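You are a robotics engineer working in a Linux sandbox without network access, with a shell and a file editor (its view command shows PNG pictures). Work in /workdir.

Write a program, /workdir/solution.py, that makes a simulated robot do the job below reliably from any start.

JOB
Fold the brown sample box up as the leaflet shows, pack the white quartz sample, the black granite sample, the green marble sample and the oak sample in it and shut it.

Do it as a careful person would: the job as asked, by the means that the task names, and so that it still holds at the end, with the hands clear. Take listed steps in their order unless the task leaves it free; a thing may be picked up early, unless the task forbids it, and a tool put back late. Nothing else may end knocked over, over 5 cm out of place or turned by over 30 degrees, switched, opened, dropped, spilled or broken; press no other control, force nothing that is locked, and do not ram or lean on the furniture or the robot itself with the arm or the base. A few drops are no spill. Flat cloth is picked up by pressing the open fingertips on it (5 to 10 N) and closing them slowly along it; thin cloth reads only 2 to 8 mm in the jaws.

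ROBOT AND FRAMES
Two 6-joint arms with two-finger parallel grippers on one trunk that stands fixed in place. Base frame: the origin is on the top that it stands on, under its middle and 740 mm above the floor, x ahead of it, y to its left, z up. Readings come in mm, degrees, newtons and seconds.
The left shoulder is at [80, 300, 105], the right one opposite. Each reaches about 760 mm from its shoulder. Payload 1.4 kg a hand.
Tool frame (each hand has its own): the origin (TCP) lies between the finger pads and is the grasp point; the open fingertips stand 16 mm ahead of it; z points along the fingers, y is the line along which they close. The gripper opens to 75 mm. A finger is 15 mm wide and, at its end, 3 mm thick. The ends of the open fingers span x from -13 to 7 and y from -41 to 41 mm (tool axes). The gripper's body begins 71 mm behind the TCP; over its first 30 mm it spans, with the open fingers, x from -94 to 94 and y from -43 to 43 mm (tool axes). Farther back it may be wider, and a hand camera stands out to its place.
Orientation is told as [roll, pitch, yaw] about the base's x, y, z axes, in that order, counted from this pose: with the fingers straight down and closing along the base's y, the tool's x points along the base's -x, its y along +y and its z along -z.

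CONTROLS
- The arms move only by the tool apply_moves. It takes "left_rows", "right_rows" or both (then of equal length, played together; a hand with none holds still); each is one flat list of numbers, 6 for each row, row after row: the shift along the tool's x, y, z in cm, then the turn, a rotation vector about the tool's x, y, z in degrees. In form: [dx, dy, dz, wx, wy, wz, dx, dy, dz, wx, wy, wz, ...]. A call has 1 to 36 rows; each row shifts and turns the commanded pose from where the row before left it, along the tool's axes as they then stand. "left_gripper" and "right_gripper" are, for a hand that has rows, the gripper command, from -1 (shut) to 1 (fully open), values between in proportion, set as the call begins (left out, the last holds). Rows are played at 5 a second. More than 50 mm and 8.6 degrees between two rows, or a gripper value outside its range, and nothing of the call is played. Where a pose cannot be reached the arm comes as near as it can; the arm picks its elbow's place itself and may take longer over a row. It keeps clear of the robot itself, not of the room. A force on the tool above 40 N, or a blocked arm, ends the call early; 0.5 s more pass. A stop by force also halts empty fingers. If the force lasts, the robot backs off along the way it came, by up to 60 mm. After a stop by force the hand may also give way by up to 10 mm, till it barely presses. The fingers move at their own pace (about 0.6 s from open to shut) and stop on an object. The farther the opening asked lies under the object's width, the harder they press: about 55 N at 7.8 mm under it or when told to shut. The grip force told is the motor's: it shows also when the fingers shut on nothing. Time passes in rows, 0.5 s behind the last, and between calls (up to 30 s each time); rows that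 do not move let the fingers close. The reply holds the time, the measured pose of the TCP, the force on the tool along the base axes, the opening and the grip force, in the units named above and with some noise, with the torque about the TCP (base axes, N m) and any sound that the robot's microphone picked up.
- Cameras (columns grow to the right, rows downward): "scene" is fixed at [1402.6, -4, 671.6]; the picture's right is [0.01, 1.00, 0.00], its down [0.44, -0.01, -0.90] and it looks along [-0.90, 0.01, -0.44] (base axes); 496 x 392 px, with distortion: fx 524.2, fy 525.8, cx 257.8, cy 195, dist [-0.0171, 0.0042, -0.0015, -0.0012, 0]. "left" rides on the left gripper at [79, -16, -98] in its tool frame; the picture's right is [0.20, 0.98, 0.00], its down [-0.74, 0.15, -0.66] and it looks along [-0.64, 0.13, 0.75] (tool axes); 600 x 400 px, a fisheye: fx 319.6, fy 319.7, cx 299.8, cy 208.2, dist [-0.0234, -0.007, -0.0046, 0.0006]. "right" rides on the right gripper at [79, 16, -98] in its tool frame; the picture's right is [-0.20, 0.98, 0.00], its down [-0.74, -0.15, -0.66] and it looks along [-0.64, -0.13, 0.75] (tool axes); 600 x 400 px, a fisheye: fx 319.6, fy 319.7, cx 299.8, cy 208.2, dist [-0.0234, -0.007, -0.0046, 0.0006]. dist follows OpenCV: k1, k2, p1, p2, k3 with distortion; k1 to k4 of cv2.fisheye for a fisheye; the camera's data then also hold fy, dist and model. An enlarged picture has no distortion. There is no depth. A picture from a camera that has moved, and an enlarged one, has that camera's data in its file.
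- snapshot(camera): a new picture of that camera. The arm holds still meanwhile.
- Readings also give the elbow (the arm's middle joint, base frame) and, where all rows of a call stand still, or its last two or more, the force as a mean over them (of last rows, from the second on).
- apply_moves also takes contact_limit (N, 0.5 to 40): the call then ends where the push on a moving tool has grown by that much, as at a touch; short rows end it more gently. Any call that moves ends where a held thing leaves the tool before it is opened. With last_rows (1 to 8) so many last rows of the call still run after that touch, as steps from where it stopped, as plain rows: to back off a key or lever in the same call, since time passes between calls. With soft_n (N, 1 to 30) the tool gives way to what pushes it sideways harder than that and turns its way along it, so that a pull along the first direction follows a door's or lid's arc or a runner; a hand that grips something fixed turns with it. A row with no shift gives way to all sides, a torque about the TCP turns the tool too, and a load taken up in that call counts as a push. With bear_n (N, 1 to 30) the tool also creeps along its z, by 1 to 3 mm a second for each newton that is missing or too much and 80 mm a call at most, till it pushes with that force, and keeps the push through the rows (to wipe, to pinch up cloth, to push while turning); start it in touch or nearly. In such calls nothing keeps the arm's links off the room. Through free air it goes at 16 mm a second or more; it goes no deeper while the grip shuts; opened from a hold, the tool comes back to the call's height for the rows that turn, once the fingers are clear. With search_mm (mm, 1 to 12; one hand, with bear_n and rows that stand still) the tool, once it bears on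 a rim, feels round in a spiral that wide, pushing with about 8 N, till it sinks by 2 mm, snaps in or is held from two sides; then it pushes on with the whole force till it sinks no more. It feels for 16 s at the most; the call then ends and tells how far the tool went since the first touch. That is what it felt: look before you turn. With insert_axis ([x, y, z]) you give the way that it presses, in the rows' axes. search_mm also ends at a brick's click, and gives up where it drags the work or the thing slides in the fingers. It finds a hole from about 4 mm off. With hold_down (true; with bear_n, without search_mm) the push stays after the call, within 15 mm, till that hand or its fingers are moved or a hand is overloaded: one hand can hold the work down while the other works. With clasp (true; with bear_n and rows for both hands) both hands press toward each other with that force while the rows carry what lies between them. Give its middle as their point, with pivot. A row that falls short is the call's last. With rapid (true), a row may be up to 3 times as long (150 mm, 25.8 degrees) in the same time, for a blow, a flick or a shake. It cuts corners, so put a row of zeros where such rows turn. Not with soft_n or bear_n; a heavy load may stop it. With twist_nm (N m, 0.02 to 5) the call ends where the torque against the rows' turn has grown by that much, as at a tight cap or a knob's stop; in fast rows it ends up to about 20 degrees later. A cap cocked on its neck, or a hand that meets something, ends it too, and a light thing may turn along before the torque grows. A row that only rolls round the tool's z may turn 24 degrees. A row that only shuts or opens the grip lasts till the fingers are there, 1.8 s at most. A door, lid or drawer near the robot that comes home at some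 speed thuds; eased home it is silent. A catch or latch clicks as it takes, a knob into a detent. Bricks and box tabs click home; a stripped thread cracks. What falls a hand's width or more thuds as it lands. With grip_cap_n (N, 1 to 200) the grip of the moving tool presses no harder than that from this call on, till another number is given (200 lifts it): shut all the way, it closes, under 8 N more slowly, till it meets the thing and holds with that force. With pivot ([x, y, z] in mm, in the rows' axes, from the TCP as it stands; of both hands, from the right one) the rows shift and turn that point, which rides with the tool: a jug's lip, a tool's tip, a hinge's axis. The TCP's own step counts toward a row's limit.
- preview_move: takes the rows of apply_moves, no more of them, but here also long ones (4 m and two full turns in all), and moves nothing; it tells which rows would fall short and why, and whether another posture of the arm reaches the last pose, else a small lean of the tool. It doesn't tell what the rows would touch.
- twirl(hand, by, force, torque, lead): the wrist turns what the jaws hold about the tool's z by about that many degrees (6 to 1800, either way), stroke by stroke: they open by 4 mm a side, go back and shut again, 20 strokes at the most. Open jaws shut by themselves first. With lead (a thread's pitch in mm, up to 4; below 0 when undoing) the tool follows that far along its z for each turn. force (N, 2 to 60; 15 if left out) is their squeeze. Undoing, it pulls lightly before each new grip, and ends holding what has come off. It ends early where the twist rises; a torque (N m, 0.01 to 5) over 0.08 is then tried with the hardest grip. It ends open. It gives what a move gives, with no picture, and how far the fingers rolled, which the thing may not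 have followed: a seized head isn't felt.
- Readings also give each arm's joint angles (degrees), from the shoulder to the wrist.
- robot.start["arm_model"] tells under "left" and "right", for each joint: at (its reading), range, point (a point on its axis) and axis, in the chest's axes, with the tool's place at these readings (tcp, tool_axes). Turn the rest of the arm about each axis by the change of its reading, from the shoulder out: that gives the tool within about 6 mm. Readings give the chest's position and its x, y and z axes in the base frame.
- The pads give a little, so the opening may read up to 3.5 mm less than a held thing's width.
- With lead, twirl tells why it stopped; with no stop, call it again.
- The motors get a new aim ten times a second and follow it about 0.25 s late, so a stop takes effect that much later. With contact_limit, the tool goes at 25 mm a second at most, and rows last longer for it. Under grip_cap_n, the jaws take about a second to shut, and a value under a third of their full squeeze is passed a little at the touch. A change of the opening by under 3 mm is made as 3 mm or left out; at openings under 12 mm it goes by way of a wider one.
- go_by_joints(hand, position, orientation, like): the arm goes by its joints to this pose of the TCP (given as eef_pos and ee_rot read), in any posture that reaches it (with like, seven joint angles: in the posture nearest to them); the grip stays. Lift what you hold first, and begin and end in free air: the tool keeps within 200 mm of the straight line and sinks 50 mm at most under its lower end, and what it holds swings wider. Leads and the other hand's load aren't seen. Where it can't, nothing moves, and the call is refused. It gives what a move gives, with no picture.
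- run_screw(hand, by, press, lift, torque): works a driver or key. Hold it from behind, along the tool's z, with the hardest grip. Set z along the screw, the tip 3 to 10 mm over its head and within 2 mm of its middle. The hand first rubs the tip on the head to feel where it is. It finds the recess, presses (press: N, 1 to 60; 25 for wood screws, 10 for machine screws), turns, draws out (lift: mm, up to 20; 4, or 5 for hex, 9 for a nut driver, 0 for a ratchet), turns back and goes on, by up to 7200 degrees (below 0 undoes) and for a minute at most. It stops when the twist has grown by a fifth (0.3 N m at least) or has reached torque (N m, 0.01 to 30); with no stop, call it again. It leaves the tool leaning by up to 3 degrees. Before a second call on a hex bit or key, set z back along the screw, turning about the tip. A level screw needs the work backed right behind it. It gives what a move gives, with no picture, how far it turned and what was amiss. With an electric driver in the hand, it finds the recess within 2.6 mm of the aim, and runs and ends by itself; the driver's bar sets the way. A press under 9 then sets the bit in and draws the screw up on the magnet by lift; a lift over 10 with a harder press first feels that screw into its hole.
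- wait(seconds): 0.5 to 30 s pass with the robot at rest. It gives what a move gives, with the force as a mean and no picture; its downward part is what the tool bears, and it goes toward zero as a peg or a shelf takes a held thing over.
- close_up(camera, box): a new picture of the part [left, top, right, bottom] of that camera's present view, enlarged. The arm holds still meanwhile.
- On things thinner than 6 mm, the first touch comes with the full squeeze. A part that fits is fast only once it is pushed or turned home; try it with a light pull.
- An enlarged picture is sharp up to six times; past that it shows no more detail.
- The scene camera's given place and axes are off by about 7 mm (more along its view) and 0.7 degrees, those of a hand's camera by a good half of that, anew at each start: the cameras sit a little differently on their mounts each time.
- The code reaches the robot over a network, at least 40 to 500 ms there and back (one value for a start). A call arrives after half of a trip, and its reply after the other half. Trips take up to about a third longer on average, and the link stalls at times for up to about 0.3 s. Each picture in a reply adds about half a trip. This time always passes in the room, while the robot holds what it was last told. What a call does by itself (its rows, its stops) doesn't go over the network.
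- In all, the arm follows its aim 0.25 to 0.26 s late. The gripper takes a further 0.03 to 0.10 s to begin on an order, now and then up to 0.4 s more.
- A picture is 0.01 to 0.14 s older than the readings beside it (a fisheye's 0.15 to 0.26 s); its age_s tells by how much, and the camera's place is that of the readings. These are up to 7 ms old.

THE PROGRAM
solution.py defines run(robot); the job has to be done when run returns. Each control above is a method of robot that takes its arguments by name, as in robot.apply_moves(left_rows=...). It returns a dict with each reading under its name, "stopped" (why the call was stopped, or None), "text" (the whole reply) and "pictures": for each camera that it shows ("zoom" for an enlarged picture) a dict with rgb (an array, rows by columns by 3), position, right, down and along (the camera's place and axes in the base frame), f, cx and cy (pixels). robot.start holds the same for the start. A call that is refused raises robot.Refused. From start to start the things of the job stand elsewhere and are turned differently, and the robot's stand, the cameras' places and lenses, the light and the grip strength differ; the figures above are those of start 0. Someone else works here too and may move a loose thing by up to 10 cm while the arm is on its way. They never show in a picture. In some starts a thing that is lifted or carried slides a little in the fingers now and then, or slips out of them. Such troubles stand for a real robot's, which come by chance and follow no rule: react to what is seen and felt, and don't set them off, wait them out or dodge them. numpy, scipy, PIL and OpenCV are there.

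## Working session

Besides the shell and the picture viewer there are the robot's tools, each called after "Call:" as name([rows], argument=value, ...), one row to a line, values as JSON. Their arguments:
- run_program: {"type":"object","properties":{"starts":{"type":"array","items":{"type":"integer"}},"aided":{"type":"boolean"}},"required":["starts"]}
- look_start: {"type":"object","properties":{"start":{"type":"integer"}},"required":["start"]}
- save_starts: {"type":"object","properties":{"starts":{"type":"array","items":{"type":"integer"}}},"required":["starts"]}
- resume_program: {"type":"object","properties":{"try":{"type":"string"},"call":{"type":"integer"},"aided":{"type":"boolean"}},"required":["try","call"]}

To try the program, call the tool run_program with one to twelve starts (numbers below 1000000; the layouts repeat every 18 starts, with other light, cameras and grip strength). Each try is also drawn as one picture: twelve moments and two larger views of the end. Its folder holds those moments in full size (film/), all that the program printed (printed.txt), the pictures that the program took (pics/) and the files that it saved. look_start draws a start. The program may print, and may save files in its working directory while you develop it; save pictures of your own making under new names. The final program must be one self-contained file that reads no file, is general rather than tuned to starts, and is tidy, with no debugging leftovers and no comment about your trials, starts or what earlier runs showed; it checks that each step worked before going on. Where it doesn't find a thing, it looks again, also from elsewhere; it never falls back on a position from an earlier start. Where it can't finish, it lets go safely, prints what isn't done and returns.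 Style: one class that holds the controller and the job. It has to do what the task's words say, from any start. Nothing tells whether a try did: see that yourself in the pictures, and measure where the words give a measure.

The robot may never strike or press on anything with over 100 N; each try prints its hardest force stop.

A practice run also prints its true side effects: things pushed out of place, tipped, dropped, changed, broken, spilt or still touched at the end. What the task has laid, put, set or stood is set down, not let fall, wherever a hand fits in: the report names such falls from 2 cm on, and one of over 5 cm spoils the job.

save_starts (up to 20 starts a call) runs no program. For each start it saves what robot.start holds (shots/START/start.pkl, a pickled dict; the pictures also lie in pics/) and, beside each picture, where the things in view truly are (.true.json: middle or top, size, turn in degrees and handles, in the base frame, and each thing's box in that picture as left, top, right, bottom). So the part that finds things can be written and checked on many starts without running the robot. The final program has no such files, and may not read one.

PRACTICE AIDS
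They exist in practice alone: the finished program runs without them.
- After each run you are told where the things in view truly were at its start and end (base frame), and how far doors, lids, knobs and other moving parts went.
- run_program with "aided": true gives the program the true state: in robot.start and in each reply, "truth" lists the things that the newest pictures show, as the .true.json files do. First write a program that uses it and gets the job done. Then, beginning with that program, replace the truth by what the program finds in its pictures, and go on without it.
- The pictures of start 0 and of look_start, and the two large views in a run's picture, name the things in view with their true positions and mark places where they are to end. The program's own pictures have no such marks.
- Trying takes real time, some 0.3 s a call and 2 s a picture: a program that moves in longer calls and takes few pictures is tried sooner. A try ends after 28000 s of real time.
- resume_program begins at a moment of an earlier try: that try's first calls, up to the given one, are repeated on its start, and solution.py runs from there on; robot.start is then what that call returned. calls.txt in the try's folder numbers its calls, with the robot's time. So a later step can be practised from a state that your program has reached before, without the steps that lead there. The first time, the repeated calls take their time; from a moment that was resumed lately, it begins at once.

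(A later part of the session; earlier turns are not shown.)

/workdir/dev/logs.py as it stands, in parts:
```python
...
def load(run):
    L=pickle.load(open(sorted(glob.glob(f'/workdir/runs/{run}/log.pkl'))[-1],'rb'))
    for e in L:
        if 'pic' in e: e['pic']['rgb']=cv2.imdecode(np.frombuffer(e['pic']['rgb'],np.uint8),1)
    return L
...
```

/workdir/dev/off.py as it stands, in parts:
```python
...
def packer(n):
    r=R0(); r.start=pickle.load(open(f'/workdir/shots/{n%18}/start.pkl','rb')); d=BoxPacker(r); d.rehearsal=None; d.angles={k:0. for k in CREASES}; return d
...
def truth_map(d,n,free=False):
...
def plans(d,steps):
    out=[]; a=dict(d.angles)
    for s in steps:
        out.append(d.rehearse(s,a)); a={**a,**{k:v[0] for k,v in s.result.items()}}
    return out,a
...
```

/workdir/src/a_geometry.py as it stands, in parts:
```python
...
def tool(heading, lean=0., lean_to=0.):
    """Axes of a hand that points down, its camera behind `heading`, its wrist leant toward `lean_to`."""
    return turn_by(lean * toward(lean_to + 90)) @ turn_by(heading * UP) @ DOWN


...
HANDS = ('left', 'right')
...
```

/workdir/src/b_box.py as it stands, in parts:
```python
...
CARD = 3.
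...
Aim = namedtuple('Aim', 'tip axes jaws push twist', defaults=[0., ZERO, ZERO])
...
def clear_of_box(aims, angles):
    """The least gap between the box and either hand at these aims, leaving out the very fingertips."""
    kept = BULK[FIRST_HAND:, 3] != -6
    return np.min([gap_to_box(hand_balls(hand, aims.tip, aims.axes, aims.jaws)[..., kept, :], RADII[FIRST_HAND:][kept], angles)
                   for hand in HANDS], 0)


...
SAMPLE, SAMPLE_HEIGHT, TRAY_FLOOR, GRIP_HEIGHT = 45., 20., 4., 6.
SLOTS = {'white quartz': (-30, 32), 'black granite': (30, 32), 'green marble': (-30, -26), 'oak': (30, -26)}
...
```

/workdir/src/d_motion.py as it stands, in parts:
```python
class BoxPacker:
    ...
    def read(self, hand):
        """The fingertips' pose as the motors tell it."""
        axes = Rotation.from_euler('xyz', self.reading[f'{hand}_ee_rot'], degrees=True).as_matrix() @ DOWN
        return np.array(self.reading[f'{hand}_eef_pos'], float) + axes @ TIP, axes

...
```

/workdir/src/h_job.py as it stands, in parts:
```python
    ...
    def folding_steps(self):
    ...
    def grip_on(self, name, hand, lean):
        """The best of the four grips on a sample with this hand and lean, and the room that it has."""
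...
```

```bash
cd /workdir; ls dev; cat dev/off.py dev/t_chain.py dev/logs.py dev/mk.sh dev/res.sh dev/mock.py
```

```text
arm.py
arm_009_start1.pkl
arm_009_start11.pkl
blank.py
cal.py
dims.py
e1.py
e10.py
e11.py
e12.py
e13.py
e14.py
e15.py
e16.py
e17.py
e18.py
e19.py
e2.py
e20.py
e21.py
e22.py
e23.py
e24.py
e25.py
e26.py
e27.py
e28.py
e29.py
e3.py
e30.py
e4.py
e5.py
e6.py
e7.py
e8.py
e9.py
fake.py
fing.py
kin.py
lib.py
logs.py
mk.sh
mock.py
mosaic.py
off.py
p1.py
p2.py
p3.py
p4.py
p5.py
probe.pkl
probe2.pkl
res.sh
s1.py
sheet.py
t_arm.py
t_arm2.py
t_chain.py
t_col.py
t_col0.py
t_col1.py
t_col2.py
t_feas.py
t_feas2.py
t_fit.py
t_g.py
t_k.py
t_map.py
t_tip.py
t_tip2.py
t_w.py
t_why.py
top.py
util.py
vis.py
xp.py
y.py
# offline: load src, truth maps
import sys,glob,pickle,time; sys.path.insert(0,'/workdir/dev')
from util import truth as _truth
exec(compile(''.join(open(f).read() for f in sorted(glob.glob('/workdir/src/[a-x]_*.py'))),'src','exec'))
np.set_printoptions(precision=1,suppress=True,linewidth=200)
class R0: pass
def packer(n):
    r=R0(); r.start=pickle.load(open(f'/workdir/shots/{n%18}/start.pkl','rb')); d=BoxPacker(r); d.rehearsal=None; d.angles={k:0. for k in CREASES}; return d
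def rect(t,size=None):
    B,o=frame_of([*t['centre'][:2],t['yaw']]); p=(CELLS-o)@B; s=size or t['size']; return (abs(p[...,0])<s[0]/2)&(abs(p[...,1])<s[1]/2)
def truth_map(d,n,free=False):
    T=_truth(n); b=T['brown sample box']; d.place=np.array([*b['centre'][:2],b['yaw']]); d.T=T
    c=TRAYS.get(n)
    if 'blue sample tray' not in T: T['blue sample tray']=dict(centre=c[:2],yaw=c[2],size=(180,200))
    t=T['blue sample tray']; B,o=frame_of([*t['centre'][:2],t['yaw']])
    d.samples={k:np.array([*(o+B@p)[:2],t['yaw']+y,4]) for k,p,y in (('white quartz',(-39,48,0),-4),('black granite',(40,-48,0),-4),('green marble',(40,48,0),4),('oak',(-39,-48,0),-3))}
    tall=rect(T['box leaflet']) if n in(5,13) else CELLS[...,0]>9999
    thing=tall|rect(T['blue sample tray']) if not free else CELLS[...,0]>9999
    void=(CELLS@toward(-50)>410) if n not in(5,13) and not free else CELLS[...,0]<-90
    d.to_tall,d.to_thing,d.to_bare_edge=distances_to(tall&(not free)),distances_to(thing),distances_to(thing|void)
def plans(d,steps):
    out=[]; a=dict(d.angles)
    for s in steps:
        out.append(d.rehearse(s,a)); a={**a,**{k:v[0] for k,v in s.result.items()}}
    return out,a
TRAYS={3:(492,-5,45),2:(425,118,-127),4:(511,129,-11),6:(354,201,-172),7:(387,206,148),8:(462,63,143)}
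exec(open('/workdir/dev/off.py').read())
for n in eval('['+sys.argv[1]+']'):
    d=packer(n); truth_map(d,n); P,a=plans(d,d.folding_steps()); d.angles=a; s=f'{n:2d} '; T=0
    try: P+=plans(d,[d.packing_step(k,a) for k in SLOTS]+d.shutting_steps()[:1])[0]
    except RuntimeError as e: print(n,e); continue
    for i,p in enumerate(P):
        d.angles=p.angles; r=min(d.choose(p,d.place).room,d.gap_round_box(d.place[None],p.angles,p.step.clear_to)[0])
        if r<5:
            t=time.time()
            try:
                goal=d.find_place(P[i:8] if i<8 else P[i:])
                for k in range(8):
                    d.place=d.moving_plan(goal).step.script.args[0]; s+='>'
                    if apart(d.place,goal)<1: break
                else: s+='STUCK'
            except RuntimeError as e: s+=f' !!{e}!!'; d.place=goal
            T+=time.time()-t; s+='(%d,%d,%d)'%tuple(d.place)
        c=d.choose(p,d.place); s+=' %s%d'%((c.hand or '?')[0],min(c.room,d.gap_round_box(d.place[None],p.angles,p.step.clear_to)[0]))
    print(s,'%.0fs'%T,flush=True)
import pickle,glob,cv2,numpy as np
def load(run):
    L=pickle.load(open(sorted(glob.glob(f'/workdir/runs/{run}/log.pkl'))[-1],'rb'))
    for e in L:
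        if 'pic' in e: e['pic']['rgb']=cv2.imdecode(np.frombuffer(e['pic']['rgb'],np.uint8),1)
    return L
def sheet(ims,cols=3,W=1500,path='/workdir/pics/tmp.png'):
    w=W//cols; h=max(int(i.shape[0]*w/i.shape[1]) for i in ims); h=min(h,int(w*1.2)); S=np.zeros((h*((len(ims)+cols-1)//cols),w*cols,3),np.uint8)
    for k,i in enumerate(ims):
        s=min(w/i.shape[1],h/i.shape[0]); i=cv2.resize(i,(int(i.shape[1]*s),int(i.shape[0]*s)),interpolation=cv2.INTER_AREA if s<1 else cv2.INTER_CUBIC)
        if i.ndim==2: i=np.dstack([i]*3)
        S[h*(k//cols):h*(k//cols)+i.shape[0],w*(k%cols):w*(k%cols)+i.shape[1]]=i
    cv2.imwrite(path,S[...,::-1])
#!/bin/bash
cd /workdir/dev; cat ../src/[a-x]_*.py "$@" > ../solution.py; python3 -m py_compile ../solution.py
#!/bin/bash
cd /workdir/dev; run=$(ls -d ../runs/$1* | tail -1); n=$2; shift; shift
cat ../src/[a-x]_*.py "$@" > ../solution.py; echo "STATE='$(cat $run/state_$n.txt)'" >> ../solution.py; python3 -m py_compile ../solution.py; basename $run
# dry run of solution.py on a perfect robot (no physics): mock.py [func] [start]
import sys,pickle,json,copy,numpy as np,os,io,contextlib
from scipy.spatial.transform import Rotation as Ro
sys.path.insert(0,'/workdir/dev'); from util import truth
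D=np.diag([-1.,1,-1])
class M:
    class Refused(Exception): pass
    def __init__(s,n):
        s.start=pickle.load(open(f'/workdir/shots/{n}/start.pkl','rb')); s.r={k:v for k,v in s.start.items() if k!='pictures'}; s.r['text']=''; s.r['stopped']=None
        s.start['truth']=list(truth(n).values()); s.pics=s.start['pictures']; s.n=n
    def out(s): s.r['time_s']+=1; return copy.deepcopy(s.r)
    def go_by_joints(s,hand,position,orientation): s.r[hand+'_eef_pos']=position; s.r[hand+'_ee_rot']=orientation; return s.out()
    def apply_moves(s,**k):
        for h in('left','right'):
            if h+'_gripper' in k: s.r[h+'_opening']=(k[h+'_gripper']+1)*37.5; assert h+'_rows' in k
            if h+'_rows' in k:
                p=np.array(s.r[h+'_eef_pos'],float); R=Ro.from_euler('xyz',s.r[h+'_ee_rot'],degrees=True).as_matrix()@D
                rows=np.reshape(k[h+'_rows'],(-1,6)); assert len(rows)<=36
                for w in rows:
                    assert np.linalg.norm(w[:3])<5 and np.linalg.norm(w[3:])<8.6
                    p=p+R@w[:3]*10; R=R@Ro.from_rotvec(np.radians(w[3:])).as_matrix()
                s.r[h+'_eef_pos']=list(p); s.r[h+'_ee_rot']=list(Ro.from_matrix(R@D).as_euler('xyz',degrees=True))
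        s.r['time_s']+=len(rows)/5
        return s.out()
    def wait(s,seconds): s.r['time_s']+=seconds; return s.out()
    def snapshot(s,camera): return dict(s.out(),pictures={camera:s.pics[camera]})
    def close_up(s,camera,box): return dict(s.out(),pictures={'zoom':s.pics[camera]})
os.makedirs('/tmp/mock',exist_ok=True); os.chdir('/tmp/mock')
g={}; exec(compile(open('/workdir/solution.py').read(),'solution.py','exec'),g)
g['MOCK']=True
for n in (eval('['+sys.argv[2]+']') if len(sys.argv)>2 else [6]):
    m=M(n); print('--- start',n)
    if g.get('STATE'):
        st=pickle.loads(bytes.fromhex(g['STATE']))
        for h,(p,R) in st['sent'].items(): m.go_by_joints(h,list(p-R@g['TIP']),list(Ro.from_matrix(R@D).as_euler('xyz',degrees=True)))
        m.start=m.out()
    g[sys.argv[1] if len(sys.argv)>1 else 'run'](m); print('time %.0f'%m.r['time_s'])
```

```bash
cd /workdir; cat dev/vis.py dev/cal.py dev/s1.py dev/util.py
```

```text
from scipy.optimize import least_squares
from scipy import ndimage as ni
def project(cam,P):
    d=np.asarray(P,float)-np.asarray(cam['position'])
    x=d@np.asarray(cam['right']); y=d@np.asarray(cam['down']); z=d@np.asarray(cam['along'])
    f=cam['f']; fy=cam.get('fy',f); m=cam.get('model')
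    if m=='fisheye':
        r=np.hypot(x,y)+1e-9; t=np.arctan2(r,z); k=cam['dist']; t2=t*t
        td=t*(1+t2*(k[0]+t2*(k[1]+t2*(k[2]+t2*k[3])))); a=x/r*td; b=y/r*td; bad=t>1.1
    else:
        zz=np.maximum(z,1e-3); a=x/zz; b=y/zz; bad=(z<=1)|(a*a+b*b>2)
        if m=='radial':
            k=cam['dist']; r2=a*a+b*b; s=1+r2*(k[0]+r2*(k[1]+r2*k[4]))
            a,b=a*s+2*k[2]*a*b+k[3]*(r2+2*a*a), b*s+k[2]*(r2+2*b*b)+2*k[3]*a*b
    return np.stack([np.where(bad,-1e4,cam['cx']+f*a),np.where(bad,-1e4,cam['cy']+fy*b)],-1)
def moved(cam,x,piv):
    c=dict(cam); R=Ro.from_rotvec(np.radians(x[3:6])).as_matrix()
    c['position']=piv+R@(cam['position']-piv)+x[:3]
    for k in('right','down','along'): c[k]=R@cam[k]
    return c
HALF_OUT=[[(0,-175.5),(23,-175.5)],[(26,-178.7),(58,-178.7)],[(61,-175.5),(71.7,-175.5),(71.7,-133)],[(79,-131.7),(111,-131.7),(122.3,-113),(122.3,-75)],[(124.3,-72),(124.3,72)],[(122.5,75),(122.5,110),(113,129.3),(80,129.3)],
 [(84,134),(101,152),(111,176),(111,245),(72,259)],[(66,269),(55,307),(0,307)]]
HALF_CREASE=[[(76.5,-70),(76.5,70)],[(0,76.5),(72,76.5)],[(80,73.2),(120,73.2)],[(80,-73.2),(120,-73.2)],[(0,124.5),(68,124.5)],[(71.8,137),(71.8,255)],[(0,267.7),(64,267.7)],[(0,-76.5),(22,-76.5)],
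 [(77.3,78),(77.3,122)],[(77.1,-78),(77.1,-122)],[(26,-69.3),(58,-69.3)],[(0,-124.5),(72,-124.5)],[(0,-131.2),(72,-131.2)]]
def flat_points(step=9):
    P=[];T=[];K=[];I=[];n=0
    for kind,ls in ((0,HALF_OUT),(1,HALF_CREASE)):
        for l in ls:
            for a,c in zip(l,l[1:]):
                a=np.array(a,float);c=np.array(c,float);L=np.linalg.norm(c-a);m=max(1,round(L/step))
                for sx in (1,-1):
                    for t in (np.arange(m)+.5)/m:
                        P.append([*((a+(c-a)*t)*[sx,1]),3]); T.append([*((c-a)/L*[sx,1]),0]); K.append(kind); I.append(n)
                n+=1
    return np.array(P),np.array(T),np.array(K),np.array(I)
def responses(cam):
    """oriented edge and dark-line strength, 12 directions"""
    rgb=cam['rgb'].astype(np.float32); lg=np.log(rgb+12)
    ch=np.stack([lg.mean(-1),2.5*(lg[...,0]-lg[...,2])/2,4*(lg[...,1]-(lg[...,0]*.7+lg[...,2]*.3))],-1).astype(np.float32)
    E=[];Rg=[]
    y,x=np.mgrid[-9:10,-9:10]
    for a in np.arange(12)*np.pi/12:
        n=x*np.cos(a)+y*np.sin(a); t=-x*np.sin(a)+y*np.cos(a)
        k1=n*np.exp(-n*n/2/1.1**2-t*t/2/3.5**2); k1/=abs(k1).sum()/2
        g=np.exp(-n*n/2/1.8**2-t*t/2/3.5**2); k2=(n*n/1.8**2-1)*g; k2-=g*k2.sum()/g.sum(); k2/=abs(k2).sum()/2
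        E.append(np.linalg.norm(cv2.filter2D(ch,-1,k1.astype(np.float32)),axis=-1)); Rg.append(cv2.filter2D(ch[...,0],-1,k2.astype(np.float32)))
    v=rgb.max(-1); dark=(v<0.42*np.percentile(v,75)).astype(np.uint8)
    dark=cv2.dilate(cv2.morphologyEx(dark,cv2.MORPH_OPEN,np.ones((8,8))),np.ones((13,13)))
    return np.array([E,np.maximum(Rg,0)]),dark
def fit_pose(cam,P,T,K,piv,sig=(6,3),coarse=True,resp=None):
    F,dark=resp or responses(cam); H,Wd=dark.shape
    S=F/(F+np.array([.09,.035],np.float32)[:,None,None,None]); S=S*S
    def look(x):
        c=moved(cam,x,piv); uv=project(c,P); t=project(c,P+T)-uv; n=np.stack([-t[:,1],t[:,0]],1); n/=np.linalg.norm(n,axis=1)[:,None]+1e-9
        return uv,n,np.round(np.arctan2(n[:,1],n[:,0])/np.pi*12).astype(int)%12
    def inside(uv): return (uv[...,0]>3)&(uv[...,0]<Wd-4)&(uv[...,1]>3)&(uv[...,1]<H-4)
    def idx(uv): return np.round(uv[...,1]).astype(int).clip(0,H-1),np.round(uv[...,0]).astype(int).clip(0,Wd-1)
    sg=np.repeat(sig,3).astype(float)
    def refine(x,ranges):
        for rng in ranges:
            uv,n,o=look(x); s=np.arange(-rng,rng+.1,.5); q=uv[:,None]+n[:,None]*s[None,:,None]
            v,u=idx(q); ok=inside(q).all(1)&(dark[idx(uv)]==0)
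            r=ni.map_coordinates(S.reshape(24,H,Wd),[np.broadcast_to((K*12+o)[:,None],v.shape),q[...,1],q[...,0]],order=1)*(1-dark[v,u])
            k=(r*np.exp(-.5*(s/rng/1.2)**2)).argmax(1); w=r[np.arange(len(k)),k]*ok*(k>0)*(k<len(s)-1); tgt=uv+n*s[k][:,None]
            m=w>.06
            if m.sum()<6: return x,0,0,np.zeros((6,6))
            Pm,tm,nm,wm=P[m],tgt[m],n[m],np.sqrt(w[m])
            for it in range(4):
                e=lambda x:((project(moved(cam,x,piv),Pm)-tm)*nm).sum(1).clip(-50,50)
                e0=e(x); J=np.stack([(e(x+.01*d)-e0)/.01 for d in np.eye(6)],1)
                ww=wm**2/(1+(e0/max(1,rng/4))**2)**1.5
                x=x-np.linalg.solve((J.T*ww)@J+np.diag(1/sg**2),(J.T*ww)@e0+x/sg**2)
        good=(w[m]*np.exp(-.5*(e(x)/1.0)**2)).sum()
        return x,good-.5*((x/sg)**2).sum(),good/max(1,ok.sum()),(J.T*ww)@J
    starts=[np.zeros(6)]
    if coarse:
        rs=np.random.RandomState(0); X=rs.randn(6000,6)*sg*1.1
        uv,n,o=look(np.zeros(6)); ok=inside(uv); J=np.stack([(look(d*.1)[0]-uv)/.1 for d in np.eye(6)],-1)[ok]
        Sb=np.array([[cv2.GaussianBlur(cv2.dilate(a,np.ones((5,5))),(0,0),2) for a in b] for b in S]); Sb=(Sb-Sb.mean(1,keepdims=True)*.7)*(1-dark)
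        q=uv[ok]+np.einsum('pij,nj->npi',J,X); v,u=idx(q); sc=(Sb[K[ok],o[ok],v,u]*inside(q)).sum(1)
        starts+=list(X[np.argsort(-sc)[:8]])
    out=max((refine(x,(10,6,4)) for x in starts),key=lambda r:r[1])
    return refine(out[0],(4,3,3))
def overlay(cam,P,K=None,sc=1):
    im=cv2.resize(cam['rgb'],None,fx=sc,fy=sc,interpolation=cv2.INTER_CUBIC)
    for i,(u,v) in enumerate(project(cam,P)):
        if u>0: cv2.circle(im,(int(((u+.5)*sc-.5)*8),int(((v+.5)*sc-.5)*8)),8,(0,0,255) if K is None or K[i]==0 else (255,0,0),-1,shift=3)
    return im
def warp(cam,P,img=None):
    uv=project(cam,P).astype(np.float32)
    return cv2.remap(cam['rgb'] if img is None else img,uv[...,0],uv[...,1],cv2.INTER_LINEAR)
def mount_shift(cam,p,R,opening):
    """shift (tool axes) of the camera's place that puts the fingertips where the picture shows them"""
    tips=[];seen=[]
    for sy in (-1,1):
        y0=sy*(opening/2+1.5); zs=np.arange(-20,42,.25); ys=np.arange(-18,18,.25)+y0
        Z,Y=np.meshgrid(zs,ys,indexing='ij'); Q=np.stack([0*Y+7,Y,Z],-1)@R.T+p
        g=cv2.GaussianBlur(warp(cam,Q).astype(np.float32).mean(-1),(0,0),1)
        lo,hi=np.percentile(g[:20],8),np.median(g[-40:])
        if hi<1.7*lo: return None
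        n,lab=cv2.connectedComponents((g<(lo+hi)/2).astype(np.uint8)); m=lab==np.bincount(lab[:5][lab[:5]>0]).argmax()
        top=np.nonzero(m.sum(1)>=6)[0].max()
        if top>len(zs)-8 or m[top-12].sum()>40: return None
        tips.append(np.array([7,y0,16.5])@R.T+p); seen.append(project(cam,np.array([7,ys[m[top-5]].mean(),zs[top]])@R.T+p))
    res=lambda s:np.r_[(project(dict(cam,position=cam['position']+R@s),np.array(tips))-seen).ravel()/.6,s/3]
    return least_squares(res,np.zeros(3)).x
class Cal(Dev):
    """commands and poses in the true frame"""
    def __init__(s,robot):
        s.x=np.zeros(15); s.C=np.diag(np.r_[[1.5,1,1,1.5,2,2.5]*2,1,1,.5]**2); s.mount={h:None for h in SY}
        s.robot=robot; s.r=robot.start; s.things={}; s.note(robot.start); s.raw={h:s.read(h) for h in SY}; s.calls=0
    def off(s,h): return s.x[:6] if h=='left' else s.x[6:12]
    def read(s,h): return Dev.pose(s,h)
    def true(s,h,p,R,off=None): return fk(h,ik(h,p,R)+(s.off(h) if off is None else off))
    def toraw(s,h,p,R):
        q=ik(h,p,R)
        if q is None: raise RuntimeError(f'unreachable {h} {p}')
        return fk(h,q-s.off(h))
    def pose(s,h): return s.true(h,*s.read(h))
    @property
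    def cmd(s): return {h:s.true(h,*s.raw[h]) for h in SY}
    def sync(s):
        for h in SY:
            p,R=s.read(h); s.note(s.robot.go_by_joints(hand=h,position=[float(v) for v in p+[0,0,10]],orientation=[float(v) for v in to_rpy(R)])); s.raw[h]=(p+[0,0,10],R)
    def move(s,left=None,right=None,mm=30,deg=7,grip=None,hold=0,**kw):
        ways={h:[s.toraw(h,*x) for x in s.steps(h,w if isinstance(w,list) else [w],mm,deg)] for h,w in (('left',left),('right',right)) if w is not None}
        n=max(len(w) for w in ways.values())+hold
        for h,w in ways.items():
            w+=[w[-1]]*(n-len(w)); m=min(margin(h,*x) for x in w)
            if m<0: print('UNREACHABLE',h,m,[ik(h,*x) for x in w if margin(h,*x)<0][:1])
        for a in range(0,n,36):
            args={}
            for h,w in ways.items():
                p,R=s.raw[h]; rows=[]
                for q,Q in w[a:a+36]:
                    rows+=list(R.T@(q-p)/10)+list(rotvec(R.T@Q)); p,R=q,Q
                args[h+'_rows']=[round(float(v),4) for v in rows]; s.raw[h]=(p,R)
                if grip and h in grip: args[h+'_gripper']=float(grip[h]/37.5-1)
            r=s.note(s.robot.apply_moves(**args,**kw))
            if 'short' in r['text']: print([l for l in r['text'].split('\n') if 'short' in l])
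            if r['stopped']:
                for h in ways: s.raw[h]=s.read(h)
                break
        return r
    def jmove(s,h,p,R,**kw):
        a,b=ik(h,*s.cmd[h]),ik(h,p,R); n=int(max(abs(b-a))/4)+1; p0=s.cmd[h][0]
        return s.move(**{h:[(p0+(p-p0)*k/n,fk(h,a+(b-a)*k/n)[1]) for k in range(1,n+1)]},**kw)
    def boxframe(s):
        b=s.things['box']; s.x[12:]=[*b['centre'][:2],b['yaw']]
    @property
    def yaw(s): return s.x[14]
    @property
    def B(s): return rot('z',s.x[14])
    @property
    def b(s): return np.r_[s.x[12:14],0]
    def camera(s,h,pic,x=None):
        p,R=s.read(h); pt,Rt=s.true(h,p,R); D=Rt@R.T; m=s.mount[h] if s.mount[h] is not None else np.zeros(3)
        return dict(pic,position=pt+D@(pic['position']-p)+Rt@m,**{k:D@pic[k] for k in ('right','down','along')})
    def calibrate(s,h,poses):
        shots=[]
        for p,R in poses:
            s.jmove(h,p,R,hold=1); r=s.snap(h); shots.append((r['pictures'][h],s.r))
        pic=dict(shots[-1][0],rgb=np.max([a['rgb'] for a,b in shots],0))
        s.mount[h]=mount_shift(pic,*s.read(h),s.r[h+'_opening']); print('mount',s.mount[h])
        for k,(pic,r) in enumerate(shots):
            s.r=r; s.see(h,wide=k==0,pic=pic)
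    def see(s,h,keep=None,wide=False,pic=None):
        pic=pic or s.snap(h)['pictures'][h]
        P,T,K,I=flat_points()
        if keep is not None: m=keep(P); P,T,K=P[m],T[m],K[m]
        cam=s.camera(h,pic); p,R=s.pose(h); q=ik(h,*s.read(h))
        x,sc,fr,H=fit_pose(cam,P@s.B.T+s.b,T@s.B.T,K,p,sig=(7,3) if wide else (4,1.5))
        def pred(y):
            pp,RR=fk(h,q+(y[:6] if h=='left' else y[6:12])); Z=s.B@rot('z',y[14]).T
            return np.r_[Z@(pp-np.r_[y[12:14],0])+s.b-p,rotvec(Z@RR@R.T)]
        J=np.stack([pred(s.x+.01*e)/.01 for e in np.eye(15)],1)
        N=np.linalg.inv(H/4+np.eye(6)*1e-4)+np.diag([.7,.7,.7,.3,.3,.3])**2
        G=s.C@J.T@np.linalg.inv(J@s.C@J.T+N); s.x=s.x+G@x; s.C=s.C-G@J@s.C
        print('see',h,x,round(sc),round(fr,2),'off',s.off(h),'box',s.x[12:])
    def loc(s,h,off=TIP,tag=''):
        p,R=s.pose(h); c,C=s.cmd[h]
        print(tag,h[0],'t',s.r['time_s'],'tip',(p+R@off-s.b)@s.B,'cmd',(c+C@off-s.b)@s.B,'drot',rotvec(R@C.T)@s.B,'F',np.array(s.r[h+'_wrist_force'])@s.B,'op',s.r[h+'_opening'])
    def angles(s,tag=''): print('   ',tag,{k:round(v['now']) for k,v in s.things.items() if 'now' in v and abs(v['now'])>0.5},'box',s.things['box']['centre'],s.things['box']['yaw'],s.things['box']['tilt'])

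import pickle,zlib
CAMERA = {hand: np.array([82., -16. * SIDE[hand], -114.]) for hand in HANDS}
class S(BoxPacker):
    def __init__(s,robot):
        BoxPacker.__init__(s,robot); s.rehearsal=None; s.holding=None; s.obstacles=np.zeros((0,4)); s.things={}; s.log=[]
        s.angles={k:0 for k in CREASES}; s.truth(robot.start); b=s.things['box']; s.place=np.array([*b['centre'][:2],b['yaw']],float)
    def truth(s,r):
        t=r.get('truth')
        if t:
            for x in (t['things'] if isinstance(t, dict) else t): s.things[x['name'].replace('brown sample box', '').strip() or 'box'] = x
    def keep(s,tag,r):
        s.truth(r); pic=dict(next(iter(r['pictures'].values()))); pic['rgb']=cv2.imencode('.png',pic['rgb'])[1].tobytes()
        s.log.append(dict(tag=tag,pic=pic,reading={k:v for k,v in s.reading.items() if k not in('pictures','truth')},things=dict(s.things)))
    def views(s,hand,point,turn):
        az=azimuth_of(point-FOOT[hand]); best=[]
        for lean,t,D in product((0,12,25,38),(turn,turn*.6,turn*.3),(260,230)):
            R=tool(az+t,lean,az+180); a=Aim(point-R@(CAMERA[hand]+D*np.array([-.42,0,.91])),R,75.)
            r,m,_=bulk(hand,a); best.append((min(r*3,s.gap_to_things(m),30)+abs(t)/10-lean/10+D/30-1000*(a.tip[2]<50),a))
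        return max(best,key=lambda b:b[0])
def run(robot):
    d=S(robot); c=robot.start['pictures']['scene']
    P=np.array([(x,y,0) for x,y in ((-80,-100),(0,-480),(300,-480),(560,-100),(560,200),(0,300))])-c['position']
    z=P@c['along']; u=c['cx']+c['f']*(P@c['right'])/z; v=c['cy']+c['f']*(P@c['down'])/z
    box=[max(0,u.min()),max(0,v.min()),min(495,u.max()),min(391,v.max())]; print(box)
    d.keep('scene',d.call('close_up',camera='scene',box=[float(b) for b in box]))
    for h in HANDS: d.resync(h)
    def high(h,az): az*=-SIDE[h]; return Aim(FOOT[h]*[1,1,0]+250*toward(az)+240*UP,tool(az,22,az+180),75.)
    for l,r in ((0,0),(55,-10),(-10,55)):
        d.move({'left':[high('left',l)],'right':[high('right',r)]},mm=40,still=1)
        for h,a in (('left',l),('right',r)):
            if a>=0: d.keep('survey '+h,d.call('snapshot',camera=h))
    d.move({'left':[high('left',-25)],'right':[high('right',-25)]},mm=40)
    B,o=frame_of(d.place)
    for h in HANDS:
        for p,t in (((0,20,0),0),((0,-30,0),70),((0,60,0),-70)):
            room,a=d.views(h,o+B@p,t); print(h,t,round(room),a.tip.round())
            if room<15: continue
            d.travel({h:a}); d.move({h:[a]}); d.keep('view '+h,d.call('snapshot',camera=h))
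        d.travel({h:high(h,-25)})
    pickle.dump(d.log,open('log.pkl','wb'))
import numpy as np, cv2, json, pickle
def project(cam,P):
    P=np.asarray(P,float); d=P-np.asarray(cam['position'])
    x=d@np.asarray(cam['right']); y=d@np.asarray(cam['down']); z=d@np.asarray(cam['along'])
    f=cam['f']; fy=cam.get('fy',f); m=cam.get('model')
    if m=='fisheye':
        r=np.hypot(x,y)+1e-9; t=np.arctan2(r,z); k=cam['dist']; t2=t*t
        td=t*(1+t2*(k[0]+t2*(k[1]+t2*(k[2]+t2*k[3])))); a=x/r*td; b=y/r*td
        bad=t>1.25
    else:
        zz=np.maximum(z,1e-3); a=x/zz; b=y/zz; bad=(z<=1)|(a*a+b*b>2)
        if m=='radial':
            k=cam['dist']; r2=a*a+b*b; s=1+r2*(k[0]+r2*(k[1]+r2*k[4]))
            a,b=a*s+2*k[2]*a*b+k[3]*(r2+2*a*a), b*s+k[2]*(r2+2*b*b)+2*k[3]*a*b
    u=np.where(bad,-1e4,cam['cx']+f*a); v=np.where(bad,-1e4,cam['cy']+fy*b)
    return np.stack([u,v],-1)
def warp(cam,P):
    uv=project(cam,P).astype(np.float32)
    return cv2.remap(cam['rgb'],uv[...,0],uv[...,1],cv2.INTER_CUBIC)
def start(i): return pickle.load(open(f'/workdir/shots/{i}/start.pkl','rb'))
def truth(i):
    th={}
    for c in ['scene','left','right']:
        for t in json.load(open(f'/workdir/shots/{i}/pics/000_{c}.true.json'))['things']: th[t['name']]=t
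    return th
def loadpic(path):
    from PIL import Image
    c=json.load(open(path[:-4]+'.json')); c['rgb']=np.array(Image.open(path).convert('RGB')); return c
```

```bash
cd /workdir; cat dev/y.py; python3 - <<'E'
import sys; sys.path.insert(0,'dev')
from logs import *
L=load('060_start3')
for e in L: print({k:(v if k not in('pic','truth','reading') else '..') for k,v in e.items()}.keys(), e.get('tag'), e.get('hand'))
print(L[0]['pic'].keys())
E
```

```text
STATE=None
import pickle
np.set_printoptions(precision=1,suppress=True,linewidth=200)
class Y(BoxPacker):
    hide=()
    def __init__(s,robot):
        BoxPacker.__init__(s,robot); s.things={}; s.ncall=0; s.rehearsal=None; s.holding=None; s.obstacles=np.zeros((0,4))
        s.offset={'left':np.array([-1.1,0.9,-0.9,0.3,2.5,0.2]),'right':np.array([-1.6,1.4,-1.0,1.9,0.3,-2.6])}
        if STATE:
            st=pickle.loads(bytes.fromhex(STATE)); s.__dict__.update(st); s.aim={h:Aim(a[0],a[1],s.jaws(h)) if len(a)==4 else Aim(*a) for h,a in s.aim.items()}
        s.truth(robot.start); s.look()
    def travel(s,h,g=None): BoxPacker.travel(s,h if g is None else {h:g})
    def truth(s,r):
        t=r.get('truth')
        if t:
            for x in (t['things'] if isinstance(t, dict) else t): s.things[x['name'].replace('brown sample box', '').strip() or 'box'] = x
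    def call(s,control,**k):
        r=BoxPacker.call(s,control,**k); s.ncall+=1; s.truth(r)
        if r.get('stopped'): print('STOPPED',r['stopped'])
        if 'short by' in r['text']: print([l for l in r['text'].split('\n') if 'short' in l])
        return r
    def look(s):
        b=s.things['box']; s.place=np.array([*b['centre'][:2],b['yaw']],float); s.angles={k:s.things.get(k,{'now':0})['now'] for k in CREASES}
    def mark(s,tag):
        if s.rehearsal is not None: return
        print('MARK',tag,s.ncall)
        open(f'state_{s.ncall}.txt','w').write(pickle.dumps({'aim':{h:tuple(a) for h,a in s.aim.items()},**{k:getattr(s,k) for k in ('sent','things','scene','ncall')}}).hex())
    def zoom(s,P=(0,60,50),half=200):
        if s.rehearsal is not None: return
        B,b=frame_of(s.place); c=s.scene; d=b+B@P-c['position']; z=d@c['along']; u=c['cx']+c['f']*(d@c['right'])/z; v=c['cy']+c['f']*(d@c['down'])/z; k=half*c['f']/z
        return s.call('close_up',camera='scene',box=[float(max(0,u-k)),float(max(0,v-k*.79)),float(min(496,u+k)),float(min(392,v+k*.79))])
    def rep(s,tag,*hands):
        if s.rehearsal is not None: return
        b=s.things['box']; B,o=frame_of(s.place)
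        ab=lambda k:''.join(w[0] for w in k.split()).upper() if k not in('lid','lid flap') else k[-4:].strip()
        f=lambda v:','.join(f'{x:.0f}' for x in v)
        print(f"{tag:7s}",*[f"{h[0]} {f((s.pose(h)[0]-o)@B)} e{f((s.pose(h)[0]-s.aim[h].tip)@B)} F{f(s.felt(h)@B)} op{s.jaws(h):.0f} |" for h in hands or [s.worker]],' '.join(f"{ab(k)}={v['now']:.0f}" for k,v in s.things.items() if 'now' in v and abs(v['now'])>1.5 and ab(k) not in s.hide),'|',*[int(v) for v in b['centre']],int(b['yaw']),b['tilt'],s.heard); s.heard=''
    def presses(s,points,force=12,leans=(0,25,40)):
        H=stacked([Aim(np.array([*p,2.]),tool(hd,ln,to),0.,-force*UP) for p in points for hd in range(0,360,45) for ln in leans for to in range(0,360,45 if ln else 360)])
        return s.clear(H)
    def clear(s,H,first=None):
        local=BULK[FIRST_WRIST+4:,1:4]; m=H.tip[:,None]+local@np.swapaxes(H.axes,1,2)
        ok=gap_to_box(m,RADII[FIRST_WRIST+4:],s.angles,[k for k in PANELS if k!='floor' and (s.angles[k]>15 or k in('lid',))])>4
        return Aim(*(f[ok] for f in H))
    def choose(s,script,styles,holds,hands=HANDS,place=None):
        out=[]
        for st in styles:
            aims=s.rehearse(script,st)
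            for h in hands: out.append((*s.room_for(s.place if place is None else place,h,aims,holds),h,st,aims))
        return max(out,key=lambda o:o[0])
    def do(s,script,styles,holds=None,hands=HANDS,rest=True):
        room,hold,h,st,aims=s.choose(script,styles,holds,hands); print('DO',script.__name__,h,st,'room %.0f'%room); s.worker=h; g=OTHER[h]
        if room<-15: raise SystemExit
        if hold is not None:
            a=s.in_room(hold); s.lasthold=hold.tip,hold.axes[:,2]; BoxPacker.travel(s,{g:raised(a,90),h:s.in_room(Aim(*(f[0] for f in aims)))}); s.move({g:[raised(a,8)]}); s.move({g:[raised(a,-5)]},mm=5)
            s.holding=a._replace(tip=s.pose(g)[0]); s.move({g:[s.holding]})
        else: s.travel(h,s.in_room(Aim(*(f[0] for f in aims))))
        script(**st)
        if hold is not None:
            a=s.holding; s.holding=None; s.move({g:[raised(a,0),raised(a,70)]})
        if rest: s.rest()
        s.look()
    def fold_ear(s,sx,sy,flip,first=-30,shut=24,wait=0):
        crease=np.array([sx*HALF,sy*EAR_CREASE,30.]); out,on=sx*EX,sy*EY; axes=tool(90*flip)
        lead=24 if axes[:,0]@on>0 else 6; finger=-np.sign(axes[:,1]@out)
        A=lambda x,y,jaws,push=ZERO:by_finger(crease+out*x+on*(y+lead),axes,jaws,finger,push)
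        def arc(th): c,n=cos_sin(th); return A(12-40*n,36*c+1.5,55,-1.5*(out*c+on*n)*np.clip(th/30,0,1))
        s.work(raised(arc(first),50)); s.work(*[arc(t) for t in range(first,136,15)],mm=10); s.rep('sweep')
        s.work(A(-22,-38,24),mm=10,still=2); s.rep('pinch')
        if shut<24: s.work(A(-5,-40,8)._replace(jaws=shut),mm=10,still=3); s.rep('pinch')
        if wait: s.pause(wait)
        s.work(A(-26,-25,45),raised(A(-26,-25,45),50),mm=12); s.rep('off')
    def wall_grip(s,way,lean,jaws=0.,tilt=0.,lift=0.,X=15):
        T=turn_by(-tilt*EX); hinge=np.array([0,HALF,0.])
        return Aim(hinge+T@(np.array([X*way,-73,22])-hinge)+lift*UP,T@tool(90+90*way,lean,90-90*way),jaws)
    def raise_back(s,way,lean,most=90):
        G=lambda *a,**k:s.wall_grip(way,lean,*a,**k)
        s.work(raised(G(36),50)); s.work(G(36),mm=15); s.work(G(),still=3); s.rep('grip')
        for a,b in ((0,20),(20,45),(45,most)):
            s.work(*[G(0,t,-3) for t in np.linspace(a,b,4)[1:]],mm=15); s.rep('tilt')
        s.pause(8)
        s.work(*[G(0,t,-1) for t in np.linspace(most,0,7)[1:]],mm=15); s.rep('down')
        s.work(G(36),still=2); s.work(raised(G(36),50)); s.rep('off')
    def shift_box(s,way,lean,to):
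        G=lambda *a,**k:s.wall_grip(way,lean,*a,**k)
        s.work(raised(G(36),50)); s.work(G(36),mm=15); s.work(G(),still=3)
        B,o=frame_of(s.place)
        def at(a,t): return carried(carried(a,*frame_of(s.place+t*(np.array(to)-s.place))),B.T,-o@B)
        s.work(*[at(G(lift=1),t) for t in np.linspace(0,1,7)[1:]],mm=15); s.rep('slid')
        s.work(at(G(36),1),still=2); s.work(raised(at(G(36),1),50))
    def lid_frame(s,be,la):
        c,n=cos_sin(be); o=np.array([0,HALF+WALL*c,1.5+WALL*n]); c,n=cos_sin(be+la); return o,np.array([0,c,n]),np.array([0,-n,c])
    def fold_wing(s,sx,rise,tau=30,end=148,wait=8):
        be,la=s.angles['back wall'],s.angles['lid']; ct,st=cos_sin(tau)
        def P(be,th,jaws=0.,e=23,back=0,T=0):
            o,S,N=s.lid_frame(be,la); c,n=cos_sin(th); w=sx*EX*c+N*n
            return drawn_back(Aim(o+S*(226-LID_CREASE)+sx*EX*WING_CREASE+w*e,fingers(-S*ct-w*st,-w),jaws),back)._replace(twist=-sx*S*T)
        s.work(P(be,0,40,back=55)); s.work(P(be,0,40),mm=15); s.rep('at'); s.work(P(be,0),still=3); s.rep('grip')
        up=max(be,rise-la)
        s.work(P(up,0),mm=10)
        for a,b in ((0,90),(90,130),(130,end)):
            s.work(*[P(up,t,T=.15) for t in np.linspace(a,b,5)[1:]]); s.rep('roll')
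        s.pause(wait); s.rep('held'); s.zoom()
        s.work(*[P(up,t) for t in np.linspace(end,92,4)[1:]],P(be,92)); s.work(P(be,92,24),still=2); s.rep('open')
        s.work(P(be,92,24,back=55)); s.rep('off')
    def fold_flap(s,way,tau,low=15,end=120,wait=8):
        be,la=s.angles['back wall'],s.angles['lid']; ct,st=cos_sin(tau)
        def P(be,ph,jaws=0.,back=0,T=0):
            o,S,N=s.lid_frame(be,la); c,n=cos_sin(ph); f=S*c+N*n
            return drawn_back(Aim(o+S*(FLAP_CREASE-LID_CREASE)+f*14-way*EX*5,fingers(-f*ct-way*EX*st,-way*EX),jaws),back)._replace(twist=EX*T)
        s.work(P(be,0,40,back=55)); s.work(P(be,0,40),mm=15); s.rep('at'); s.work(P(be,0),still=3); s.rep('grip')
        for a,b in ((0,60),(60,95),(95,end)):
            s.work(*[P(be+(low-la-be)*t/end,t,T=.15) for t in np.linspace(a,b,5)[1:]]); s.rep('roll')
        s.pause(wait); s.rep('held'); s.zoom()
        s.work(P(low-la+5,85),P(20-la,65)); s.work(P(20-la,60,44),still=2); s.rep('open')
        s.work(P(be-10,45,44,back=10),P(be,30,44,back=45)); s.rep('off')
    def pinch_flap(s,way,tau,shut=5,wait=4):
        be,la=s.angles['back wall'],s.angles['lid']; ct,st=cos_sin(tau); o,S,N=s.lid_frame(be,la)
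        def P(d,jaws,mid,push=0): return Aim(o+S*(FLAP_CREASE-LID_CREASE+d)+N*mid,fingers(-S*ct-way*EX*st,-way*EX),jaws,-S*push)
        s.work(P(45,44,8)); s.work(P(10,44,8,1),P(-8,40,10,3)._replace(jaws=44),mm=10); s.rep('push')
        s.work(P(-30,34,13,3),mm=10); s.rep('push'); s.work(P(-32,8,3)._replace(jaws=shut),still=3,mm=8); s.rep('pinch')
        s.pause(wait); s.rep('held'); s.zoom()
        s.work(P(-32,50,18),still=1); s.work(P(45,50,18),mm=15); s.rep('off')
    def push_flap(s,head,lean,wait=5):
        be=s.angles['back wall']; R=tool(head,lean,90)
        def P(be,d,n,push=ZERO): o,S,N=s.lid_frame(be,0); return Aim(o+S*(FLAP_CREASE-LID_CREASE+d)+N*n,R,0.,push)
        s.work(raised(P(be,42,22),45)); s.work(P(be,42,20)); s.work(P(be,15,21),P(be*.9,-5,25,-2*EY),mm=8); s.rep('push')
        s.work(P(be*.4,-14,24,-3*EY-UP),P(0,-20,19,-3*EY-2*UP),mm=10); s.rep('push')
        s.work(P(0,-25,8,-EY-5*UP),mm=6); s.rep('push'); s.pause(wait); s.rep('held'); s.zoom()
        s.work(P(0,-15,30),P(be*.6,10,40),raised(P(be,20,40),30),mm=12); s.rep('off')
    def pack(s,name,slot):
        t=s.things[name]; B,o=frame_of(s.place); out=[]
        for h,a,b,lean in product(HANDS,range(4),range(4),(0,12,24)):
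            G=lambda p,hd,z,j:Aim(np.array([*p[:2],z]),tool(hd,lean,hd+180),j)
            pick=G(t['centre'],t['yaw']+90*a,9,64); put=G(slot,90*b,8,54)
            aims=stacked([pick,raised(pick,75),s.in_room(raised(put,75)),s.in_room(put)]); r,m,_=bulk(h,aims)
            g=gap_to_box((m-o)@B,RADII,s.angles,CREASES).min()
            out.append((min(3*r.min(),s.gap_to_things(m).min(),3*g,40)-lean/6,h,pick,put,a,b,lean,g))
        room,h,pick,put,*st=max(out,key=lambda o:o[0]); print('PACK',name,h,room,st); s.worker=h; s.rest(OTHER[h])
        s.travel(h,raised(pick,60)); s.move({h:[pick]},mm=15); s.move({h:[pick._replace(jaws=0)]},still=3); s.move({h:[raised(pick,75)._replace(jaws=0)]}); print(s.jaws(h))
        s.travel(h,s.in_room(raised(put,75))._replace(jaws=0)); s.work(raised(put,8)._replace(jaws=0),mm=20); s.work(raised(put,-1.5)._replace(jaws=0),mm=5); s.rep('put')
        s.work(put,still=2); s.work(raised(put,75)); print((np.array(s.things[name]['centre'])-o)@B,s.things[name]['yaw']-s.place[2])
    def close(s,head,lean=45,d=122):
        be=s.angles['back wall']
        def P(be,la,n=-2,push=ZERO,d=d,ln=None):
            o,S,N=s.lid_frame(be,la); ln=np.interp(be+la,[100,170],[lean,10]) if ln is None else ln
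            return Aim(np.maximum(o+S*d+N*n,[-999,-999,3]),tool(head,ln,90),0.,push)
        s.work(P(be,0,25,d=190)); s.work(P(be,0,-22,d=170),P(be,0,-14,d=140)); s.rep('under')
        s.work(P(max(be,15),0,-12,d=134),P(max(be,28),0,-12,d=128),P(45,0,-6),P(60,0),P(75,0),P(90,0),mm=20); s.rep('up')
        for a,b in ((0,30),(30,50),(50,65),(65,75),(75,83),(83,90)):
            s.work(*[P(90,t,push=-EY*t/90*(1+0)) for t in np.linspace(a,b,3)[1:]],mm=12); s.rep('shut')
            if s.rehearsal is None and s.felt(s.worker)[2]<-9: s.zoom((0,0,50),130); raise SystemExit
            if b in(65,75): s.zoom((0,0,50),130)
        for f in (5,12): s.work(P(90,90,push=-f*UP-2*EY)); s.rep('press')
        s.zoom((0,0,50),130); s.mark('pressed')
        s.work(P(90,90),raised(P(90,90,ln=20),30),raised(P(90,90,d=100,ln=35),80),mm=10); s.rep('off'); s.pause(3); s.zoom((0,0,50),150); s.rep('later')
    def push_wing(s,sx,head,lean,wait=1):
        be=s.angles['back wall']; R=tool(head,lean,90)
        def P(be,d,n,push=ZERO): o,S,N=s.lid_frame(be,0); return Aim(o+S*(205-LID_CREASE)+sx*EX*(WING_CREASE+d)+N*n,R,0.,push)
        s.work(raised(P(be,25,24),45)); s.work(P(be,25,26)); s.work(P(be,-5,27,-2*sx*EX),P(0,-20,22,-2*sx*EX-2*UP),mm=8); s.rep('push')
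        s.work(P(0,-26,10,-5*UP),mm=6); s.rep('push'); s.pause(wait)
        s.work(P(0,-15,30),P(be,10,50),raised(P(be,10,50),30),mm=12); s.rep('off')
WALL_STYLES=[dict(way=w,lean=l) for w in (1,-1) for l in (0,20,35,50)]
dict_keys(['tag', 'pic', 'reading', 'things']) scene None
dict_keys(['tag', 'pic', 'reading', 'things']) survey left None
dict_keys(['tag', 'pic', 'reading', 'things']) survey right None
dict_keys(['tag', 'pic', 'reading', 'things']) survey left None
dict_keys(['tag', 'pic', 'reading', 'things']) survey right None
dict_keys(['tag', 'pic', 'reading', 'things']) view left None
dict_keys(['tag', 'pic', 'reading', 'things']) view left None
dict_keys(['tag', 'pic', 'reading', 'things']) view left None
dict_keys(['tag', 'pic', 'reading', 'things']) view right None
dict_keys(['tag', 'pic', 'reading', 'things']) view right None
dict_keys(['tag', 'pic', 'reading', 'things']) view right None
dict_keys(['position', 'right', 'down', 'along', 'f', 'cx', 'cy', 'age_s', 'rgb'])
```

```bash
cd /workdir; cat > dev/t_g.py <<'E'
exec(open('/workdir/dev/off.py').read())
for n in (3,9,4,1,13):
    d=packer(n); truth_map(d,n); P,a=plans(d,d.folding_steps()); d.angles=a
    for k in SLOTS:
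        print(n,k,d.samples[k],{h[0]:[round(d.grip_on(k,h,l)[0]) for l in (-12,0,12,24,36,48)] for h in HANDS})
for k in SLOTS:
    print(k,[[round(float(clear_of_box(Aim(np.array([*SLOTS[k], CARD + GRIP_HEIGHT]), tool(heading, lean, heading + 180), 54.),a))) for heading in (0,90,180,270)] for lean in (-12,0,12,24,36,48)])
E
OMP_NUM_THREADS=1 python3 dev/t_g.py
```

```text
3 white quartz [430.5   1.4  41.    4. ] {'l': [20, 19, 20, 19, 19, 18], 'r': [18, 18, 20, 19, 19, 18]}
3 black granite [554.2 -10.7  41.    4. ] {'l': [-297, -297, -297, -297, 19, 18], 'r': [-150, -297, -297, -297, 19, 18]}
3 green marble [486.3  57.2  49.    4. ] {'l': [20, -149, 20, 19, 19, 18], 'r': [-155, -297, -297, -297, 19, 18]}
3 oak [498.4 -66.5  42.    4. ] {'l': [-158, -297, -297, -297, 19, 18], 'r': [20, -140, -297, 19, 19, 18]}
9 white quartz [ 558.8   66.1 -148.     4. ] {'l': [-74, -297, -297, -297, 19, 18], 'r': [-297, -297, -297, -297, -297, 18]}
9 black granite [ 438.4   97.3 -148.     4. ] {'l': [20, 20, 20, 19, 19, 18], 'r': [-137, -297, -297, -297, 19, 18]}
9 green marble [ 494.9   19.7 -140.     4. ] {'l': [-127, -130, -297, 19, 19, 18], 'r': [-173, -297, -297, 19, 19, 18]}
9 oak [ 502.3  143.8 -147.     4. ] {'l': [-5, -16, 20, 19, 19, 18], 'r': [-297, -297, -297, -297, -297, 18]}
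4 white quartz [481.9 183.6 -15.    4. ] {'l': [20, 20, 20, 19, 19, 18], 'r': [-297, -297, -297, -297, -297, 18]}
4 black granite [541.1  74.2 -15.    4. ] {'l': [-151, -297, -297, 19, 19, 18], 'r': [-297, -297, -297, -297, -297, 18]}
4 green marble [559.4 168.5  -7.    4. ] {'l': [-159, -161, -297, 19, 19, 18], 'r': [-297, -297, -297, -297, -297, -297]}
4 oak [463.6  89.3 -14.    4. ] {'l': [20, 20, 20, 19, 19, 18], 'r': [-77, -297, -297, -297, 19, 18]}
1 white quartz [493.6 181.1 -52.    4. ] {'l': [-1, 19, 20, 19, 19, 18], 'r': [-297, -297, -297, -297, -297, 18]}
1 black granite [475.1  58.2 -52.    4. ] {'l': [20, 19, 20, 19, 19, 18], 'r': [-176, -297, -297, 19, 19, 18]}
1 green marble [546.4 122.4 -44.    4. ] {'l': [19, -108, -297, 19, 19, 18], 'r': [-297, -297, -297, -297, -297, 18]}
1 oak [422.2 116.9 -51.    4. ] {'l': [20, 20, 20, 19, 19, 18], 'r': [-152, -297, -297, -297, 19, 18]}
13 white quartz [ 231.6 -369.3    7.     4. ] {'l': [-297, -297, -297, -297, -297, -297], 'r': [20, 20, 20, 19, 19, 18]}
13 black granite [ 327.4 -448.5    7.     4. ] {'l': [-297, -297, -297, -297, -297, -297], 'r': [20, 20, 20, 19, 19, 18]}
13 green marble [ 309.1 -354.2   15.     4. ] {'l': [-297, -297, -297, -297, -297, -297], 'r': [20, 20, 20, 19, 19, 18]}
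13 oak [ 249.9 -463.6    8.     4. ] {'l': [-297, -297, -297, -297, -297, -297], 'r': [20, 20, 20, 19, 19, 18]}
white quartz [[-5, -1, -4, 0], [-4, 4, -4, 5], [-4, 5, -5, 5], [-5, 3, -5, 3], [-5, 0, -4, -3], [-9, -15, -13, -19]]
black granite [[-4, -1, -5, 0], [-4, 4, -4, 5], [-5, 5, -4, 5], [-5, 3, -5, 3], [-4, 0, -5, -3], [-13, -15, -9, -19]]
green marble [[-2, 0, 2, 0], [2, 5, 2, 4], [2, 5, 2, 5], [1, 3, 1, 3], [-3, -2, -3, 0], [-9, -11, -13, -7]]
oak [[2, 0, -2, 0], [2, 5, 2, 4], [2, 5, 2, 5], [1, 3, 1, 3], [-3, -2, -3, 0], [-13, -11, -9, -7]]
```

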